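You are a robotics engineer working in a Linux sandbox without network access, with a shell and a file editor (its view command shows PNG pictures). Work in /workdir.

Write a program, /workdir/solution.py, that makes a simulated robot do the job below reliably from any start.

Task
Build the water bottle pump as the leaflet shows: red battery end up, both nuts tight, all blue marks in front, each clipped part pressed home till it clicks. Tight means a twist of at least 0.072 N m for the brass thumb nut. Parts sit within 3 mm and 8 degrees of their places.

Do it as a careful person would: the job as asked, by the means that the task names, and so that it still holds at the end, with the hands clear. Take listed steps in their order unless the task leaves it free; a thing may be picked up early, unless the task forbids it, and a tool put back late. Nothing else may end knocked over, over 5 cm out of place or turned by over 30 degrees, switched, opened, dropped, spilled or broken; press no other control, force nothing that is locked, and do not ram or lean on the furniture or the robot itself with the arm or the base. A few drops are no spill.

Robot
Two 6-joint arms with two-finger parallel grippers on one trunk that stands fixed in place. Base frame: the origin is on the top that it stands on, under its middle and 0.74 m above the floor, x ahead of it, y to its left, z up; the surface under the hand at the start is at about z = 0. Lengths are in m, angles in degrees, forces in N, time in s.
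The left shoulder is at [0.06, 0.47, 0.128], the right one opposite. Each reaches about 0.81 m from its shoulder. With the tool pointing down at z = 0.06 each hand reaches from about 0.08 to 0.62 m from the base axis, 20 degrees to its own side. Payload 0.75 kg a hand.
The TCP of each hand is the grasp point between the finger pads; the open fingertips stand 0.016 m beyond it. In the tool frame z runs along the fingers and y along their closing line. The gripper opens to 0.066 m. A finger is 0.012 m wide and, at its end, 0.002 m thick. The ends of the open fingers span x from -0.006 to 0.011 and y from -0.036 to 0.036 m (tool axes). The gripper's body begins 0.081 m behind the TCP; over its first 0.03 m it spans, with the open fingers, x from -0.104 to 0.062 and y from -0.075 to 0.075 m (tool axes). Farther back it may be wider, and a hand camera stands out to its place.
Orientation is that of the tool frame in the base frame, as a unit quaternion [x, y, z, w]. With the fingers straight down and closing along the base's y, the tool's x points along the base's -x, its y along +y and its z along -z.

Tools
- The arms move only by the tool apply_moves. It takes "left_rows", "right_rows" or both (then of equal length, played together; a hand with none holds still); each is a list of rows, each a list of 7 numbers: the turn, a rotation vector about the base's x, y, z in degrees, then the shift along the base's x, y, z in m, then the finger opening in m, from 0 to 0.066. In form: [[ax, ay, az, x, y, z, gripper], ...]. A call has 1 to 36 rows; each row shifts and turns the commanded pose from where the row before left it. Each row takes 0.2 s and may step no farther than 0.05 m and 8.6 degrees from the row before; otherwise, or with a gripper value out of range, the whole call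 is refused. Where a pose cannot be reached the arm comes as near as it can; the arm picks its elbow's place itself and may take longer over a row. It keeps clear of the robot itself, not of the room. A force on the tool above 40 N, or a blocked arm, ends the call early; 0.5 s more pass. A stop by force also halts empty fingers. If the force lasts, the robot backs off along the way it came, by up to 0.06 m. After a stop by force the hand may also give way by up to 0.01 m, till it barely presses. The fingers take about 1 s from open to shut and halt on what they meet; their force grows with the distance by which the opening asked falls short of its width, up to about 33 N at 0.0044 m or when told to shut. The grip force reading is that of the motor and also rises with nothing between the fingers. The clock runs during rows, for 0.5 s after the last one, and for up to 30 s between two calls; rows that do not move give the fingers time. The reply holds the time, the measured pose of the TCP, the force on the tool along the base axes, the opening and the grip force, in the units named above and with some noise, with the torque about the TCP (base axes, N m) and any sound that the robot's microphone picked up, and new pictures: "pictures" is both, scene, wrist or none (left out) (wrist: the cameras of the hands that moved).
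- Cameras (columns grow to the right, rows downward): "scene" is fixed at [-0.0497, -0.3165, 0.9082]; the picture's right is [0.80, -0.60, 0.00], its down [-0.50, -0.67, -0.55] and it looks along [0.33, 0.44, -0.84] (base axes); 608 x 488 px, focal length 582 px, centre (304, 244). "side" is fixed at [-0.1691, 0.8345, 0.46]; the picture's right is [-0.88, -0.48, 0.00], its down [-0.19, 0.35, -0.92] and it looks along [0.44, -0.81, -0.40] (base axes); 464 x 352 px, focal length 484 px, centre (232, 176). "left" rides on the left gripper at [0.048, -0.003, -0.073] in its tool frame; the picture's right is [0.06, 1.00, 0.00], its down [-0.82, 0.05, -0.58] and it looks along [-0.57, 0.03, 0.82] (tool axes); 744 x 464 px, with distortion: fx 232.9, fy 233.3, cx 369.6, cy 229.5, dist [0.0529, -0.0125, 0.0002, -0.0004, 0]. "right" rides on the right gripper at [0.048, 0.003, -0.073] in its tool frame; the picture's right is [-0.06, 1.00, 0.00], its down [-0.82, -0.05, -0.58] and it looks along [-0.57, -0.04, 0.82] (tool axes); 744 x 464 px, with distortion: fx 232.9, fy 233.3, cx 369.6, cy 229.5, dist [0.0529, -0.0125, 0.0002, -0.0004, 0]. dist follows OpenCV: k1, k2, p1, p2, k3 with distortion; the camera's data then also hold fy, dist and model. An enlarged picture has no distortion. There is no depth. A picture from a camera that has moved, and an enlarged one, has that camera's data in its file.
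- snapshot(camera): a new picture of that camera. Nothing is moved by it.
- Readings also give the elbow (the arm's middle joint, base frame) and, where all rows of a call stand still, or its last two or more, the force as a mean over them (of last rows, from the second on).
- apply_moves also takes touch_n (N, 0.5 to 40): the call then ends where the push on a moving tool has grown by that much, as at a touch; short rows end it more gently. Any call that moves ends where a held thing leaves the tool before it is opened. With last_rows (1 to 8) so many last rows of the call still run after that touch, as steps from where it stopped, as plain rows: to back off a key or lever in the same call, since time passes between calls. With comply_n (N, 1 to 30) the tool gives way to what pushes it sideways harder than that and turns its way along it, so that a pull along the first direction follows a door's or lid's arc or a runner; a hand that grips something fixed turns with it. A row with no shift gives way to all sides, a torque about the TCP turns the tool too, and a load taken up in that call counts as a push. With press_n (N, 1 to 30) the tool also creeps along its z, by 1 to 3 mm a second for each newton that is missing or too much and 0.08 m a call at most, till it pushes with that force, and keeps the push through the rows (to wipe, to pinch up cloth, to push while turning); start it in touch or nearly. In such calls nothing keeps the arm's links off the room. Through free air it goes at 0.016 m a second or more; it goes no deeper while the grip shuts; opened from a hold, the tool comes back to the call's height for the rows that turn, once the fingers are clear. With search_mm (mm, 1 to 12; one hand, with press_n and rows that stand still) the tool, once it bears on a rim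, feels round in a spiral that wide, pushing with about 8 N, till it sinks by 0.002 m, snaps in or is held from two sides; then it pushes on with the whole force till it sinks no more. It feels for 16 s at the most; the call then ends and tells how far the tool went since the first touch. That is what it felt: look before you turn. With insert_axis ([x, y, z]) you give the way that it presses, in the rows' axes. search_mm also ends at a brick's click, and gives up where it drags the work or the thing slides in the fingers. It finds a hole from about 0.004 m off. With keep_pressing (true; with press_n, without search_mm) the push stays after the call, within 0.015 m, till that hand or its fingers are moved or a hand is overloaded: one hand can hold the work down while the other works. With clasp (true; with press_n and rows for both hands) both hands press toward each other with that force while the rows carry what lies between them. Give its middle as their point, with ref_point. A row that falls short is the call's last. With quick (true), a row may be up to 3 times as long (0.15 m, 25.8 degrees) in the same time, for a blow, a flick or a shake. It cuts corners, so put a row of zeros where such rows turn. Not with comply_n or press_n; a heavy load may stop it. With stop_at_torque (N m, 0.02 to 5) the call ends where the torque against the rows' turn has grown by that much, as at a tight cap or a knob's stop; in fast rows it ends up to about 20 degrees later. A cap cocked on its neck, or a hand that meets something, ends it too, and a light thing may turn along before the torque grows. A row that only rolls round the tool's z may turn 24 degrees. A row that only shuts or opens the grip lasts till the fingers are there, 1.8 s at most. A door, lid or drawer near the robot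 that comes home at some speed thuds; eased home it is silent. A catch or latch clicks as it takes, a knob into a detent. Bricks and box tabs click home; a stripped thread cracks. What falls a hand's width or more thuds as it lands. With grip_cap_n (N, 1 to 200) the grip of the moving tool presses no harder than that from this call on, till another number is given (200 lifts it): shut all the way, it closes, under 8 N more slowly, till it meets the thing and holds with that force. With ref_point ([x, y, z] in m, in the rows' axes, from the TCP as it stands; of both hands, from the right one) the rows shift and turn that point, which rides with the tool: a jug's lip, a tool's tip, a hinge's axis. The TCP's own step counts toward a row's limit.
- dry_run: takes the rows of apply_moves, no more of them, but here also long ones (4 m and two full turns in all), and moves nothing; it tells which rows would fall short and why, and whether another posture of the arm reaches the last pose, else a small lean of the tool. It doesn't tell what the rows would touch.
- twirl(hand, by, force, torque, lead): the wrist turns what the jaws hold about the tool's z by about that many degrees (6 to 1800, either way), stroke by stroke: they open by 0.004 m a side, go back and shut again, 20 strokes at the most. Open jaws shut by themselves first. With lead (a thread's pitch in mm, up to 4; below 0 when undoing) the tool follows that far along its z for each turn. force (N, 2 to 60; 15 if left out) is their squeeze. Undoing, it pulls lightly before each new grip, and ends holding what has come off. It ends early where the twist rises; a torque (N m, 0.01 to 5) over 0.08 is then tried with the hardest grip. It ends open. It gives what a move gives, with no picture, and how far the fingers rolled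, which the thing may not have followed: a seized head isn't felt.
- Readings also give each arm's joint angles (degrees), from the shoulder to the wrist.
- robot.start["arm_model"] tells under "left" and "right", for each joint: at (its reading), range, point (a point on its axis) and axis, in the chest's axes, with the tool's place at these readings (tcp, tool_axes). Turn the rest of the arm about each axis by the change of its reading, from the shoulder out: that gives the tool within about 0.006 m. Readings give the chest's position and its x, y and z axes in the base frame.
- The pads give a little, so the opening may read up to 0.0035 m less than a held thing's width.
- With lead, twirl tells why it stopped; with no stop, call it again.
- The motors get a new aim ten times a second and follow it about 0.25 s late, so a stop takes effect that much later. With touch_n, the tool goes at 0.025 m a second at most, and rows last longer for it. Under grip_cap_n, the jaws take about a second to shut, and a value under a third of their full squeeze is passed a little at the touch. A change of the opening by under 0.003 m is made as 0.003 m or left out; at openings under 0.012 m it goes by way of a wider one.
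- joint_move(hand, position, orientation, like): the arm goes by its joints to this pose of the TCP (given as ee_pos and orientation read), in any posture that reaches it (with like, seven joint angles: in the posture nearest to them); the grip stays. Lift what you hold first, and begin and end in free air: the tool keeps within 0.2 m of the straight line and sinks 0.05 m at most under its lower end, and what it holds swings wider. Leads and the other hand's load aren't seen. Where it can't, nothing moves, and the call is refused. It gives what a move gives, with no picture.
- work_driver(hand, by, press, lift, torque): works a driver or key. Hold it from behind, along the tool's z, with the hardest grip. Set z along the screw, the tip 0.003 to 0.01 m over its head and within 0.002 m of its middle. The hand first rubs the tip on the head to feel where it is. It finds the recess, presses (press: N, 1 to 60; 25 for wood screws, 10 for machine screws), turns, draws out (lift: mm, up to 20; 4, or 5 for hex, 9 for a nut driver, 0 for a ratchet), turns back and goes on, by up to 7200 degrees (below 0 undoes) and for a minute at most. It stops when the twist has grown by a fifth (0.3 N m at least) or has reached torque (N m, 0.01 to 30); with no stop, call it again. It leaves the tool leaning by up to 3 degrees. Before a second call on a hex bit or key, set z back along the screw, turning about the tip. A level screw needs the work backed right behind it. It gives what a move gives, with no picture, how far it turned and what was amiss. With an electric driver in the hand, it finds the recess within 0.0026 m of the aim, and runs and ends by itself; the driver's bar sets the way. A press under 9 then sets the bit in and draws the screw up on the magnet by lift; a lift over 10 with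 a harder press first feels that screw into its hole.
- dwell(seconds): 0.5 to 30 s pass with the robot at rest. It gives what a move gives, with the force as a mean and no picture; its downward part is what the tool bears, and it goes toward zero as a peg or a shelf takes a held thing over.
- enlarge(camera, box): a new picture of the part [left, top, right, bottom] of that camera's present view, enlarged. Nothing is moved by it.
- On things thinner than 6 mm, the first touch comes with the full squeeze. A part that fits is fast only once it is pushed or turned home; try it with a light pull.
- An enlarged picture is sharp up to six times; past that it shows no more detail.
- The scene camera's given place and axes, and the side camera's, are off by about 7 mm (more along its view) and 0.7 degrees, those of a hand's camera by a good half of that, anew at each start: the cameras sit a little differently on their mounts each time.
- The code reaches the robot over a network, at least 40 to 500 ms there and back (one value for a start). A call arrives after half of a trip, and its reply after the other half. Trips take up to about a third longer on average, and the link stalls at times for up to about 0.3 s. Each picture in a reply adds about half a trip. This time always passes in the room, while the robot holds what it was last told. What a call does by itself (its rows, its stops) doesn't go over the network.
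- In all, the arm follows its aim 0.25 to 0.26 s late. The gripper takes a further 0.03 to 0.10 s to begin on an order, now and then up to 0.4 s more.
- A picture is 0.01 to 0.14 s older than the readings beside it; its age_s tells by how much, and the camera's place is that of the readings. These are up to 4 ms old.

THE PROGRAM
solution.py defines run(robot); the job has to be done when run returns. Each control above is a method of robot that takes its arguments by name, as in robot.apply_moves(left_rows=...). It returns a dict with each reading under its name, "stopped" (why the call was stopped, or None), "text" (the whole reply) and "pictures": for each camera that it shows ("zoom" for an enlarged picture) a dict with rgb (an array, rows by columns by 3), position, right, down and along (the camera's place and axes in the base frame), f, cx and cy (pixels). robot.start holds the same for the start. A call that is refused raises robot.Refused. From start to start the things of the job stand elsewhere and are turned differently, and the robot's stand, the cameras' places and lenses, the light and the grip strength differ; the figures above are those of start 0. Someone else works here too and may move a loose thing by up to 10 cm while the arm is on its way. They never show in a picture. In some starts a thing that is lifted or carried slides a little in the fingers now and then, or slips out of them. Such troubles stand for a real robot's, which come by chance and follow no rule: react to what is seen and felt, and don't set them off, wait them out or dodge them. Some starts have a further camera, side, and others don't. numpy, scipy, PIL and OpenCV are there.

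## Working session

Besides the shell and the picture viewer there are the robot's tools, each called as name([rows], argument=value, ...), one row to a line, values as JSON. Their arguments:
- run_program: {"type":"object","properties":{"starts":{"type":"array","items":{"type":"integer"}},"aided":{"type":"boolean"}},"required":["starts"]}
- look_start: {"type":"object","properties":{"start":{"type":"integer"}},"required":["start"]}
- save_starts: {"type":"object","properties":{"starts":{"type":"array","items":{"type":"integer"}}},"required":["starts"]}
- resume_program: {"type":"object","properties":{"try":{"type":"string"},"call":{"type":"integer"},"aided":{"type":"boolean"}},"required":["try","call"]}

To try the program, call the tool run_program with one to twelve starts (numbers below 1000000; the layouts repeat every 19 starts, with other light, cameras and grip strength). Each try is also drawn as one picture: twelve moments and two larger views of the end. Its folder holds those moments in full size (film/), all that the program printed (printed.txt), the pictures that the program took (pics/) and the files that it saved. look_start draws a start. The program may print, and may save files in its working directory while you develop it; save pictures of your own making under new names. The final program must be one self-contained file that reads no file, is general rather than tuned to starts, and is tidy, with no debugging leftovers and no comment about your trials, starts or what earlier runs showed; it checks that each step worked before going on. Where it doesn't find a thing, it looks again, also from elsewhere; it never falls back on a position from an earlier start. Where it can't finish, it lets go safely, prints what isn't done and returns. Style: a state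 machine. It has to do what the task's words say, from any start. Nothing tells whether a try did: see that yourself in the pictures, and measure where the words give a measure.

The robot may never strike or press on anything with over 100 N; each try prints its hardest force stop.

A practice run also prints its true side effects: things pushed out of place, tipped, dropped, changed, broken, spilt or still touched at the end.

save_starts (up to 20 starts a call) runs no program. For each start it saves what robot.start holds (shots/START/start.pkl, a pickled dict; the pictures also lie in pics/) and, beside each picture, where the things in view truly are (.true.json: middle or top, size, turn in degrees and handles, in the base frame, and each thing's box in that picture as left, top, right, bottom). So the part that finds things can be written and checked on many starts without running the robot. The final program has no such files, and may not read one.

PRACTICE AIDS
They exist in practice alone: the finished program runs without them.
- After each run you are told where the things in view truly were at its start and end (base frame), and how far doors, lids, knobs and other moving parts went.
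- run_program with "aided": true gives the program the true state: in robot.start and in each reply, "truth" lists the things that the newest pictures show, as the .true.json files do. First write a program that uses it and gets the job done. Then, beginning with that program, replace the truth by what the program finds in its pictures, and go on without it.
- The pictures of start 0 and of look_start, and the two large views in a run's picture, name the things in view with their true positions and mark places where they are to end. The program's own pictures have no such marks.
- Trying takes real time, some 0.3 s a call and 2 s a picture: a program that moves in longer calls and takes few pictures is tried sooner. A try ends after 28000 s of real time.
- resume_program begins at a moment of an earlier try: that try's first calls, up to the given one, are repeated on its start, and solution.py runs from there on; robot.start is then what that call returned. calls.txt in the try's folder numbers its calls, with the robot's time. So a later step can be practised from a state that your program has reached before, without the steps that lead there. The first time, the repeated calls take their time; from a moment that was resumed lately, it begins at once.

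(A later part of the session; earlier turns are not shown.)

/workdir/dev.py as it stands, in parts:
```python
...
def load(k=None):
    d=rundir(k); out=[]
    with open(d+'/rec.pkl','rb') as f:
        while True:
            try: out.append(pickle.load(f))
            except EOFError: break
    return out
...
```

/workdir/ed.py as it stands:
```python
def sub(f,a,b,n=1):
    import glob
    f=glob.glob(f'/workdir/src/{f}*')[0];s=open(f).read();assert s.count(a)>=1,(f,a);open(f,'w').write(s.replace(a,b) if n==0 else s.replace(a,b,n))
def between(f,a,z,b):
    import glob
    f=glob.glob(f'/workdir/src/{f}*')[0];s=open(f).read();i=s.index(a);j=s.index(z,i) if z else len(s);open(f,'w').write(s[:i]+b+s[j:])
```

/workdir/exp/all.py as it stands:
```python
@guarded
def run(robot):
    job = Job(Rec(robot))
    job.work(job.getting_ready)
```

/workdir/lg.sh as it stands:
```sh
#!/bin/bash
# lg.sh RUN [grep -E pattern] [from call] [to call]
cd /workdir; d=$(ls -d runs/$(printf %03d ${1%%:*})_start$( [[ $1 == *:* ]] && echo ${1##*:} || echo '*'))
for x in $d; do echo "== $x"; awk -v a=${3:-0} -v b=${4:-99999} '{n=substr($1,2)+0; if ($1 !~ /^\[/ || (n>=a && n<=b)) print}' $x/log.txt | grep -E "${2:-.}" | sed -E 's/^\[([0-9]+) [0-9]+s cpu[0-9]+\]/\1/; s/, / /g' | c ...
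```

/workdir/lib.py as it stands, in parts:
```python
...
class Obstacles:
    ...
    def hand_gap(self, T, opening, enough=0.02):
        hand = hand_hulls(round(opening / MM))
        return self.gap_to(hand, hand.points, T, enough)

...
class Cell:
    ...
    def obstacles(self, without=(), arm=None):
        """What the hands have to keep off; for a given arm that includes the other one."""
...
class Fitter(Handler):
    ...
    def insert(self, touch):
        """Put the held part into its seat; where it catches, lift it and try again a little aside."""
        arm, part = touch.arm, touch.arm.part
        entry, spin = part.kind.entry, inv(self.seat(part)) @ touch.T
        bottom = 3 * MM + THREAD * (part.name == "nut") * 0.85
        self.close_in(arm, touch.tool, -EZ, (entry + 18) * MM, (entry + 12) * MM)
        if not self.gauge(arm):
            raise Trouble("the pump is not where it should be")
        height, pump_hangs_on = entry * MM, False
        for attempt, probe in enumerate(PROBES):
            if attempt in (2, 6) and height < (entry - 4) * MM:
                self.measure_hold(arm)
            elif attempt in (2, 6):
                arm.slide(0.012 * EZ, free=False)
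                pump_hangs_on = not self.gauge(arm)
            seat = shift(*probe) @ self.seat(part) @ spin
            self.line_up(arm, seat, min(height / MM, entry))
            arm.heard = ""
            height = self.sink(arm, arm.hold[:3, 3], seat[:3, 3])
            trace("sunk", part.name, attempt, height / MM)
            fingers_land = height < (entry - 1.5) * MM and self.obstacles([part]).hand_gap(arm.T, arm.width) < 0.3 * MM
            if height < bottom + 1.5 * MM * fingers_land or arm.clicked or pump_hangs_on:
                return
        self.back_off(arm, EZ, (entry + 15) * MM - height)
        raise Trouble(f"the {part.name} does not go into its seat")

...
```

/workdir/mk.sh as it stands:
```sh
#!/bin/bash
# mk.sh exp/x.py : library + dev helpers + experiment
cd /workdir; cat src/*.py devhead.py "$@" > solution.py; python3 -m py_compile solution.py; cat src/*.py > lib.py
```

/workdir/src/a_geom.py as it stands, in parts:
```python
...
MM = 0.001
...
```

```bash
cd /workdir; W=150 ./lg.sh 37:73 'approach|sink' 1007 1021; W=170 ./lg.sh 37:65 '.' 945 985 | head -42;  W=150 ./lg.sh 37:65 '.' 1140 1200 | grep -vE 'approach|sink'
```

```text
== runs/037_start73
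1008   approach 14.5 [2.09 0.56 0.35] [-0.05 0.08 0.6] [2.9 -4.4 0.7]
1009   approach 11.5 [1.08 0.65 -0.14] [-0.15 0.01 0.57] [5.1 -5.6 1.2]
1010   approach 8.5 [0.38 0.31 0.17] [0.0 -0.02 0.55] [3.2 -3.0 0.3]
1011   sink 4.0 [-0.44 -0.3 4.28] [5.1 -4.4 1.2] 
1012   sink 4.275 [-0.26 -0.89 3.02] [3.3 -4.0 4.7] 
1013   sink 4.0 [-0.21 -1.31 2.97] [2.8 -3.4 7.3] 
1014   sink 6.5 [-0.14 -1.77 3.13] [2.5 -0.7 11.3] 
1015   approach 12.125 [0.84 -1.3 1.61] [-0.76 -0.63 -0.11] [-3.8 4.7 -1.7]
1016   approach 9.125 [0.05 0.05 -0.42] [-0.47 -0.42 -0.08] [4.0 -3.3 1.3]
1017   approach 6.125 [-0.41 0.16 -0.73] [-0.53 -0.3 0.13] [3.6 -3.4 1.4]
1018   sink 4.0 [-0.16 -0.77 2.93] [4.2 -4.7 5.4] 
1019   sink 4.0 [0.01 -1.75 3.18] [1.8 -2.0 9.5] 
1020   sink 6.5 [0.08 -2.09 3.22] [1.7 -1.9 9.9] 
== runs/037_start65
945 last look key 0.504 153 [0.24 0.13 -0.0 0.44 -0.5 0.03]
946   approach 15.0 [3.2 -1.01 -2.61] [0.11 -0.36 0.29] [-1.5 9.3 -0.4]
947   approach 9.0 [0.19 0.31 -0.41] [0.1 -0.24 -0.05] [0.7 -2.0 0.4]
948   approach 4.0 [0.41 -0.22 -0.02] [-0.54 -0.44 0.04] [0.8 -2.2 1.8]
949   approach 0.0 [0.02 1.13 -3.44] [-0.38 -0.43 0.04] [-0.5 2.8 1.4]
950 gripped 22.0 23.5 33.1
952 hold key [1.0 0.93 0.83] 0.611 84 [0.24 0.6 -0.01 -0.48 -0.06 -0.26] 22.0
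952 STATE carrying key 
952 plan key 0.349 held l(34,8 t16@-90 x@89 p16 c0 o3.0)
954   approach 17.5 [3.49 -1.41 1.57] [-0.28 0.16 0.69] [4.3 -3.2 1.5]
959 gauge key [1.0 0.96 0.83] 0.593 195 [0.0 -0.6 0.08 0.32 -0.42 -0.53] 22.0
959 pump 0.787 400 [-0.04 -0.03 0.11 -0.09 0.23 -0.16] [0.0 0.0 -1.28 -0.0 0.27 -0.2]
960   approach 14.5 [2.18 -0.06 0.05] [-0.22 -0.25 0.07] [4.9 -5.3 1.2]
961   approach 11.5 [1.08 0.69 0.55] [-0.06 -0.25 0.07] [4.8 -5.5 0.9]
962   approach 8.5 [0.3 -0.04 0.75] [-0.14 -0.35 -0.09] [2.8 -4.0 0.3]
963   sink 4.0 [-0.77 -0.68 4.84] [3.9 -5.3 1.1] 
964   sink 4.841 [-1.06 -1.11 3.71] [2.4 -3.1 4.7] 
965   sink 6.5 [-0.5 -1.97 3.77] [1.0 -1.9 9.8] 
965 sunk key 0 3.774
966   approach 12.774 [-1.44 -0.27 1.34] [-0.55 -0.81 -0.52] [-2.2 4.2 -1.5]
967   approach 9.774 [-1.05 0.16 -3.46] [-0.65 -0.87 -0.44] [3.3 -3.4 1.0]
968   approach 6.774 [-0.16 -1.3 1.05] [-0.58 -0.8 -0.53] [-4.4 5.0 -1.4]
969   approach 12.774 [-0.24 -1.27 1.94] [-0.56 -0.84 -0.76] [-4.2 5.2 -2.1]
970   approach 9.774 [-0.36 -0.01 -1.44] [-0.32 -0.58 -0.64] [3.3 -4.8 0.9]
971   approach 6.774 [-0.1 -0.37 1.15] [-0.49 -0.73 -0.62] [1.9 -3.2 0.2]
972   sink 4.0 [0.01 -0.42 4.72] [1.7 -3.3 1.0] 
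973   sink 4.721 [0.24 -1.22 3.71] [2.0 -3.2 6.0] 
974   sink 6.5 [0.36 -1.35 3.68] [1.4 -2.5 9.3] 
974 sunk key 1 3.68
981 gauge key [1.0 0.91 0.82] 0.656 198 [-0.03 -0.09 -0.02 -0.18 0.21 -0.31] 22.0
981 pump 0.8 397 [-0.06 0.02 -0.11 0.28 -0.24 -0.02] [0.0 0.0 -1.17 -0.09 0.5 -0.16]
982   approach 12.68 [-0.01 -0.35 0.85] [-0.66 -0.85 -0.62] [2.7 -3.1 2.0]
983   approach 9.68 [-0.36 0.16 -0.74] [-0.58 -0.75 -0.48] [2.5 -3.2 1.7]
984   approach 6.68 [-0.14 0.02 -0.34] [-0.67 -0.83 -0.47] [3.6 -3.2 0.8]
985   sink 4.0 [-0.04 -0.85 4.23] [2.7 -2.8 5.1] 
== runs/037_start65
1140    > dwell {'seconds': 0.5} None []
1141    > dwell {'seconds': 1.2} None []
1142 hold key [1.0 0.99 0.85] 0.536 85 [-0.59 1.25 0.03 -0.26 0.21 0.14] 22.0
1142 STATE carrying key 
1142 plan key 0.416 held l(34,7 t16@42 x@-134 p16 c0 o3.0)
1150 gauge key [1.0 0.8 0.86] 0.506 171 [0.76 -1.05 -0.17 0.04 0.03 -0.24] 22.0
1150 pump 0.749 394 [0.01 0.03 -0.37 0.02 -0.07 0.02] [0.0 0.0 0.88 0.29 -0.96 -0.08]
1156 sunk key 0 3.182
1162 sunk key 1 2.955
1162 STATE releasing key 
1163   press 6 [-0.43 -0.01 -0.1] [0.6 -2.9 9.9] 
1164   press 11 [-1.17 -0.31 -0.14] [1.3 -1.0 13.3] 
1165   press 16 [-2.13 -0.33 -0.34] [1.0 1.0 17.9] 
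1167 STATE checking key 
1172 pump 0.79 338 [0.07 -0.02 -0.24 -0.34 -0.08 -0.37] [0.0 0.0 0.51 0.31 -1.03 0.02]
1172 RESULT key 0.593 [1.54 -0.05 0.0 -0.81 1.46 1.49]
1172 STATE clipping key 
1182   press 8 [-0.33 0.73 2.4] [-1.9 2.4 6.8] 
1183    > apply_moves {} None ["left joints allow a turn about the tool's z of: [300.0 -40.0]" 'heard: snap']
1183   press 14 [-0.29 0.21 1.13] [0.4 1.0 13.0] snap
1184 STATE going_on key 
1184 STATE finishing None 
```

```bash
cd /workdir; for s in 61 69 75; do ./lg.sh 37:$s '.' | awk '/STATE carrying ring/{f=1} /STATE going_on ring/{f=0} f' | grep -vE 'approach|STATE' | awk '/ sink /{if(!s)print; s=1; next} {s=0; print}' | cut -c1-130; echo; done
```

```text
886 plan ring 0.293 held r(36,1 t15@90 x@90 p15 c0 o3.0)
893 gauge ring [1.0 0.96 0.81] 0.606 311 [0.87 -0.23 0.27 0.56 -0.18 0.09] 30.6
893 pump 0.679 384 [-0.08 0.01 -0.01 0.29 -0.17 0.08] [0.0 0.0 -0.75 0.29 -0.42 -0.01]
897   sink 4.0 [0.45 0.03 8.7] [4.0 5.5 1.3] 
899 sunk ring 0 8.833
906   sink 4.0 [0.49 -0.05 8.67] [4.6 5.4 2.6] 
908 sunk ring 1 8.724
914 gauge ring [1.0 1.13 0.82] 0.605 308 [-0.27 -0.16 0.12 -0.09 0.28 0.05] 30.6
914 pump 0.7 379 [-0.08 0.02 -0.11 0.02 0.33 -0.14] [0.0 0.0 -0.76 0.57 -0.59 0.08]
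918   sink 4.0 [-0.02 0.25 9.12] [5.5 6.6 5.1] 
920 sunk ring 2 9.199
924   sink 4.0 [0.27 0.04 5.51] [4.3 7.3 1.5] 
927 sunk ring 3 0.663
934 pump 0.815 419 [0.0 0.04 -0.31 0.04 0.23 0.15] [0.0 0.0 -0.87 0.6 -0.26 -0.14]
934 RESULT ring 0.74 [-0.09 0.02 -0.0 0.21 0.27 -0.09]

947 plan ring 0.305 held r(35,1 t15@88 x@89 p15 c0 o3.0)
954 gauge ring [1.0 0.97 0.76] 0.676 263 [0.8 -0.06 0.22 1.12 0.28 0.07] 30.9
954 pump 0.683 342 [0.02 0.0 -0.69 -0.18 -0.31 0.12] [0.0 0.0 -0.27 0.33 -0.13 -0.0]
961   sink 4.0 [0.17 -0.05 8.77] [6.0 8.7 2.1] 
963 sunk ring 0 8.663
967   sink 4.0 [-0.08 0.02 8.91] [0.7 2.5 1.5] 
969 sunk ring 1 8.528
975 gauge ring [1.0 1.09 0.82] 0.603 277 [-0.01 -0.44 0.06 0.79 0.62 0.24] 30.9
975 pump 0.666 357 [-0.06 -0.01 0.17 0.18 0.47 0.09] [0.0 0.0 -0.95 0.16 -0.44 0.12]
982   sink 4.0 [-0.65 0.7 8.66] [3.7 4.6 0.9] 
984 sunk ring 2 8.516
994   sink 4.0 [0.42 0.56 8.77] [4.2 6.0 3.7] 
996 sunk ring 3 8.806
1003   sink 4.0 [0.07 0.07 8.74] [3.6 5.2 5.2] 
1004 sunk ring 4 8.672
1011   sink 4.0 [1.27 0.52 8.55] [4.5 5.2 4.5] 
1016 sunk ring 5 1.067
1024 pump 0.767 404 [-0.03 -0.16 0.65 -0.15 0.64 0.02] [0.0 0.0 -0.79 0.34 0.04 0.09]
1024 RESULT ring 0.652 [1.07 -0.55 -0.07 0.55 -0.81 0.24]

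861 plan ring 0.282 held r(34,2 t14@58 x@-121 p14 c0 o3.0)
868 gauge ring [1.0 0.97 0.84] 0.6 290 [0.21 -0.22 -0.06 -3.81 0.35 -0.53] 29.5
868 pump 0.556 351 [0.1 0.06 -0.01 -0.04 0.5 0.81] [0.0 0.0 -0.74 0.07 0.23 -0.3]
872   sink 4.0 [-0.43 0.44 8.83] [4.5 7.7 1.9] 
874 sunk ring 0 8.791
878   sink 4.0 [0.31 0.8 8.76] [3.1 6.4 2.7] 
879 sunk ring 1 8.665
885 gauge ring [1.0 0.97 0.84] 0.569 243 [-0.49 0.23 0.12 2.45 -0.1 0.0] 29.5
885 pump 0.749 341 [0.06 -0.01 -0.3 -0.01 0.17 -0.16] [0.0 0.0 -0.75 0.03 0.73 0.81]
889   sink 4.0 [-0.67 0.64 8.92] [2.8 5.2 1.8] 
893 sunk ring 2 1.04
900 pump 0.697 382 [0.04 0.01 0.44 -0.18 -0.73 0.2] [0.0 0.0 -1.05 0.01 0.89 -0.16]
900 RESULT ring 0.638 [0.8 -0.31 -0.0 0.14 0.63 -0.32]
```

```bash
cd /workdir; export OMP_NUM_THREADS=1 OPENBLAS_NUM_THREADS=1; python3 - <<'EOF'
from ed import *
sub('j_','''            fingers_land = height < (entry - 1.5) * MM and self.obstacles([part]).hand_gap(arm.T, arm.width) < 0.3 * MM
''','''            fingers_land = (height < (entry - 1.5) * MM
                            and (attempt > 1 or self.obstacles([part]).hand_gap(arm.T, arm.width) < 0.3 * MM))
''')
from dev import *
for r,i in (('37:51',856),('37:82',166)):
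    R=load(r);print(R[i][1]);print([l for l in R[i][2]['text'].splitlines() if 'reach' in l or 'joint' in l])
EOF
W=150 ./lg.sh 37:55 '.' 505 560 | grep -vE 'approach'; W=150 ./lg.sh 37:51 '.' 850 865
```

```text
{'right_rows': [[-1.9870424032038425, 1.3102057160729634, -1.9121349469293971, 0.007475911556200809, 0.0028052425465303343, -0.01840049034838942, 0.026000000000000002], [-2.498576316566521, 2.9778027552300217, -6.692222771578841, 0.015740312199994777, -0.013019333999581342, -0.02306055140373109, 0.026000000000000002], [-2.5578658453209706, 2.6814493207930066, -6.854031358243764, 0.014604671151621784, -0.014635796294912726, -0.022014741434884744, 0.026000000000000002], [-2.6467772647960777, 2.382874601417585, -6.978692890010235, 0.013376998961704245, -0.016065003181760903, -0.0208859481273663, 0.026000000000000002], [-2.764563305753, 2.0870816066025837, -7.065258967289337, 0.012079578076683473, -0.017298928567472942, -0.019685333928727067, 0.026000000000000002], [-2.909902665738003, 1.799001563157261, -7.1130858796501855, 0.010735122720932466, -0.018332565414186968, -0.01842454873225549, 0.026000000000000002], [-3.0809142898105644, 1.5234182452168292, -7.121842151657641, 0.009366393452564126, -0.0191639501179917, -0.017115620662075115, 0.026000000000000002], [-3.2751811017165973, 1.2648941677344367, -7.091513247070626, 0.00799581356861584, -0.01979413491795287, -0.01577084207956661, 0.026000000000000002], [-3.48978288086298, 1.0276999081242837, -7.022403348866839, 0.006645094412832064, -0.020227108891379103, -0.01440265220451692, 0.026000000000000002], [-1.9949037560185503, -0.10931093617082237, -6.071553693888825, 0.0017447158034163968, -0.01612893022506906, -0.0008530234183532492, 0.026000000000000002], [0.003795282842832572, 0.004667803799818976, 0.10970191653606289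, 0.0006239729984440223, 0.0009661371107800437, -0.018677788278865876, 0.026000000000000002], [0.012837346115348909, 0.018581532907705044, 0.028207742656082425, 6.003682557376155e-06, 0.00013991446605890467, -0.007518992284008846, 0.026000000000000002], [0.006842250300407626, 0.010020397394187013, 0.008654961648057685, -3.6579221602661693e-05, 1.601350432173243e-05, -0.0030133626632379285, 0.026000000000000002], [0.0, 0.0, 0.0, 0.0, 0.0, 0.0, 0.026000000000000002]]}
['left_joint angles: [-1.1, -24.1, 0.0, 109.5, 4.3, 95.3, -3.7]', 'right_joint angles: [77.3, 43.2, 0.0, 14.9, -22.8, 98.9, 48.4]', 'right hand out of reach, approached as far as the arm can: row 1 (row 1: the arm is stretched; short by 0.008 m and 1.0 degrees)', "right joints allow a turn about the tool's z of: [120.0, -220.0]"]
{'left_rows': [[1.206105814963424e-14, 0.0, -1.6330689328107344e-15, 0.003110057094384361, 0.003538237706937175, -0.0027233131343015193, 0.035], [-6.825667745182999e-15, -1.1033640288140376e-14, 3.603579989573997e-15, 0.0014971075861188454, 0.0017873339695096968, -0.0018922728888904339, 0.035], [-3.4428941203267752e-15, 9.421967151369131e-15, -1.9919068528027512e-15, -0.0015416894857064878, -0.001929019206514615, 0.0006203629702492275, 0.035]]}
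['left_joint angles: [95.4, 7.6, 0.0, 143.9, -27.0, 74.1, 162.3]', "left hand out of reach, approached as far as the arm can: row 2 (row 2: the arm would meet the robot's body; short by 0.003 m and 0.0 degrees)", 'right_joint angles: [-3.2, -23.4, 0.0, 109.0, 0.4, 96.8, -5.8]', "left joints allow a turn about the tool's z of: [330.0, -10.0]"]
== runs/037_start55
506 gauge nut [1.0 0.95 0.83] 0.646 99 [-0.02 -0.42 0.0 -0.46 -0.19 0.0] 12.5
506 pump 0.57 665 [-0.01 -0.03 -0.7 -0.85 0.68 -0.03] [0.0 0.0 -0.43 0.73 -0.55 -0.01]
510   sink 4.0 [-0.45 -0.57 6.89] [3.8 6.5 1.3] 
511   sink 6.294 [0.03 -0.2 4.62] [5.9 8.2 5.0] 
512   sink 4.0 [0.6 -0.12 4.46] [5.7 7.0 5.1] 
513   sink 6.5 [0.83 0.05 4.28] [4.6 6.3 8.1] 
513 sunk nut 0 4.277
513 STATE releasing nut 
515 STATE checking nut 
521 pump 0.631 716 [-0.04 -0.06 0.75 1.14 0.73 -0.41] [0.0 0.0 -1.13 -0.12 0.13 -0.03]
521 RESULT nut 0.598 [-0.69 0.01 -0.0 -0.18 0.39 4.36]
521 STATE screwing nut 
527   centre [-1.45 -1.48 1.34] 0.635 [-1.8 -3.3 -2.7]
528   centre [-0.92 -1.0 0.4] 0.167 [0.8 2.1 -0.5]
530    > apply_moves {'stop_at_torque': 0.288} None ["right joints allow a turn about the tool's z of: [0.0 -340.0]"]
530   stroke 167.257 [-0.62 0.3 2.99] [-2.0 -3.6 -0.2] [0.06 0.0 0.06] 12.5 
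532   centre [0.47 1.57 2.33] 0.506 [4.7 7.6 1.2]
533   centre [0.25 0.05 1.55] 0.252 [3.5 5.3 1.1]
535    > apply_moves {'stop_at_torque': 0.288} None ["right joints allow a turn about the tool's z of: [0.0 -340.0]"]
535   stroke 167.447 [0.33 1.07 2.03] [1.7 0.1 -0.6] [0.02 0.01 0.1] 8.8 
537 TROUBLE the nut does not get tight
537 STATE recovering nut 
538    > dwell {'seconds': 0.5} None []
539    > dwell {'seconds': 0.5} None []
539 STATE checking nut 
543 pump 0.709 604 [-0.09 -0.0 -0.38 -0.14 -0.99 0.45] [0.0 0.0 -0.38 1.02 0.86 -0.41]
543 RESULT nut 0.648 [-0.35 -0.77 0.0 0.41 -1.25 2.91]
543 STATE screwing nut 
549   centre [-1.17 0.55 5.13] 0.728 [6.1 8.3 1.7]
550   centre [-0.82 -1.4 2.89] 0.36 [0.5 1.1 -1.2]
551   centre [0.35 0.54 2.8] 0.91 [2.2 4.9 0.5]
553    > apply_moves {'stop_at_torque': 0.288} None ["right joints allow a turn about the tool's z of: [0.0 -340.0]"]
553   stroke 167.154 [-0.8 0.56 1.89] [2.4 5.5 6.6] [-0.08 0.1 0.1] 12.5 
555   centre [-1.55 -0.73 2.28] 0.226 [-1.3 -1.5 -0.9]
556   centre [-0.37 1.11 2.8] 0.768 [-0.6 1.4 0.3]
557   centre [-0.68 -1.18 0.43] 0.417 [-3.4 -4.6 -2.1]
559    > apply_moves {'stop_at_torque': 0.288} None ["right joints allow a turn about the tool's z of: [0.0 -340.0]"]
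559   stroke 167.183 [-0.33 0.97 -0.11] [2.6 4.1 4.7] [-0.1 0.15 0.06] 13.5 
== runs/037_start51
850 STATE checking spout 
855 pump 0.665 422 [0.05 0.0 -0.46 -0.06 -0.82 -0.44] [0.0 0.0 -3.23 -0.33 -0.05 0.34]
855 RESULT spout 0.736 [-0.45 -0.13 1.1 0.53 0.01 -0.73]
855 STATE going_on spout 
855 STATE locating ring 
856 TROUBLE the right arm has fallen short
856 STATE recovering ring 
857    > dwell {'seconds': 0.5} None []
858    > dwell {'seconds': 0.5} None []
858 STATE locating ring 
859    > joint_move {'hand': 'right'} None []
863 inspect ring 0.89 [0.89 0.89 0.89] [-0.63 -0.76 1.99] [0.0 -0.0 1.0]
863 STATE taking ring 
863 plan ring 1.662 r(35,-12 t0@-44 x@-44 p0 c0.0 o7.0) r(17,-0 t0@0 x@165 p0 c0.0 o7.0) l(17,0 t0@0 x@-165 p0 c0.0 o7.0) l(34,7 t0@0 x@-94 p0 c0.0 o3
```

```bash
cd /workdir; export OMP_NUM_THREADS=1 OPENBLAS_NUM_THREADS=1; ./mk.sh exp/all.py; cp -r src src_ctx11b; grep -n "snags" src/*.py | cut -c1-140
```

```text
src/e_arm.py:107:        self.remainder, self.trim, self.lessons, self.snags = np.zeros(6), np.zeros(6), 0, []
src/h_plan.py:20:    """What speaks against tool poses: their tilt, a lack of room for the joints, and snags that the arm has had there."""
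src/h_plan.py:27:    for snag in arm.snags:
src/k_job.py:110:            arm.snags = []
src/k_job.py:123:            arm.snags += [arm.calibration.tool(arm.goal)] * (3 if arm.astray else 1)
```

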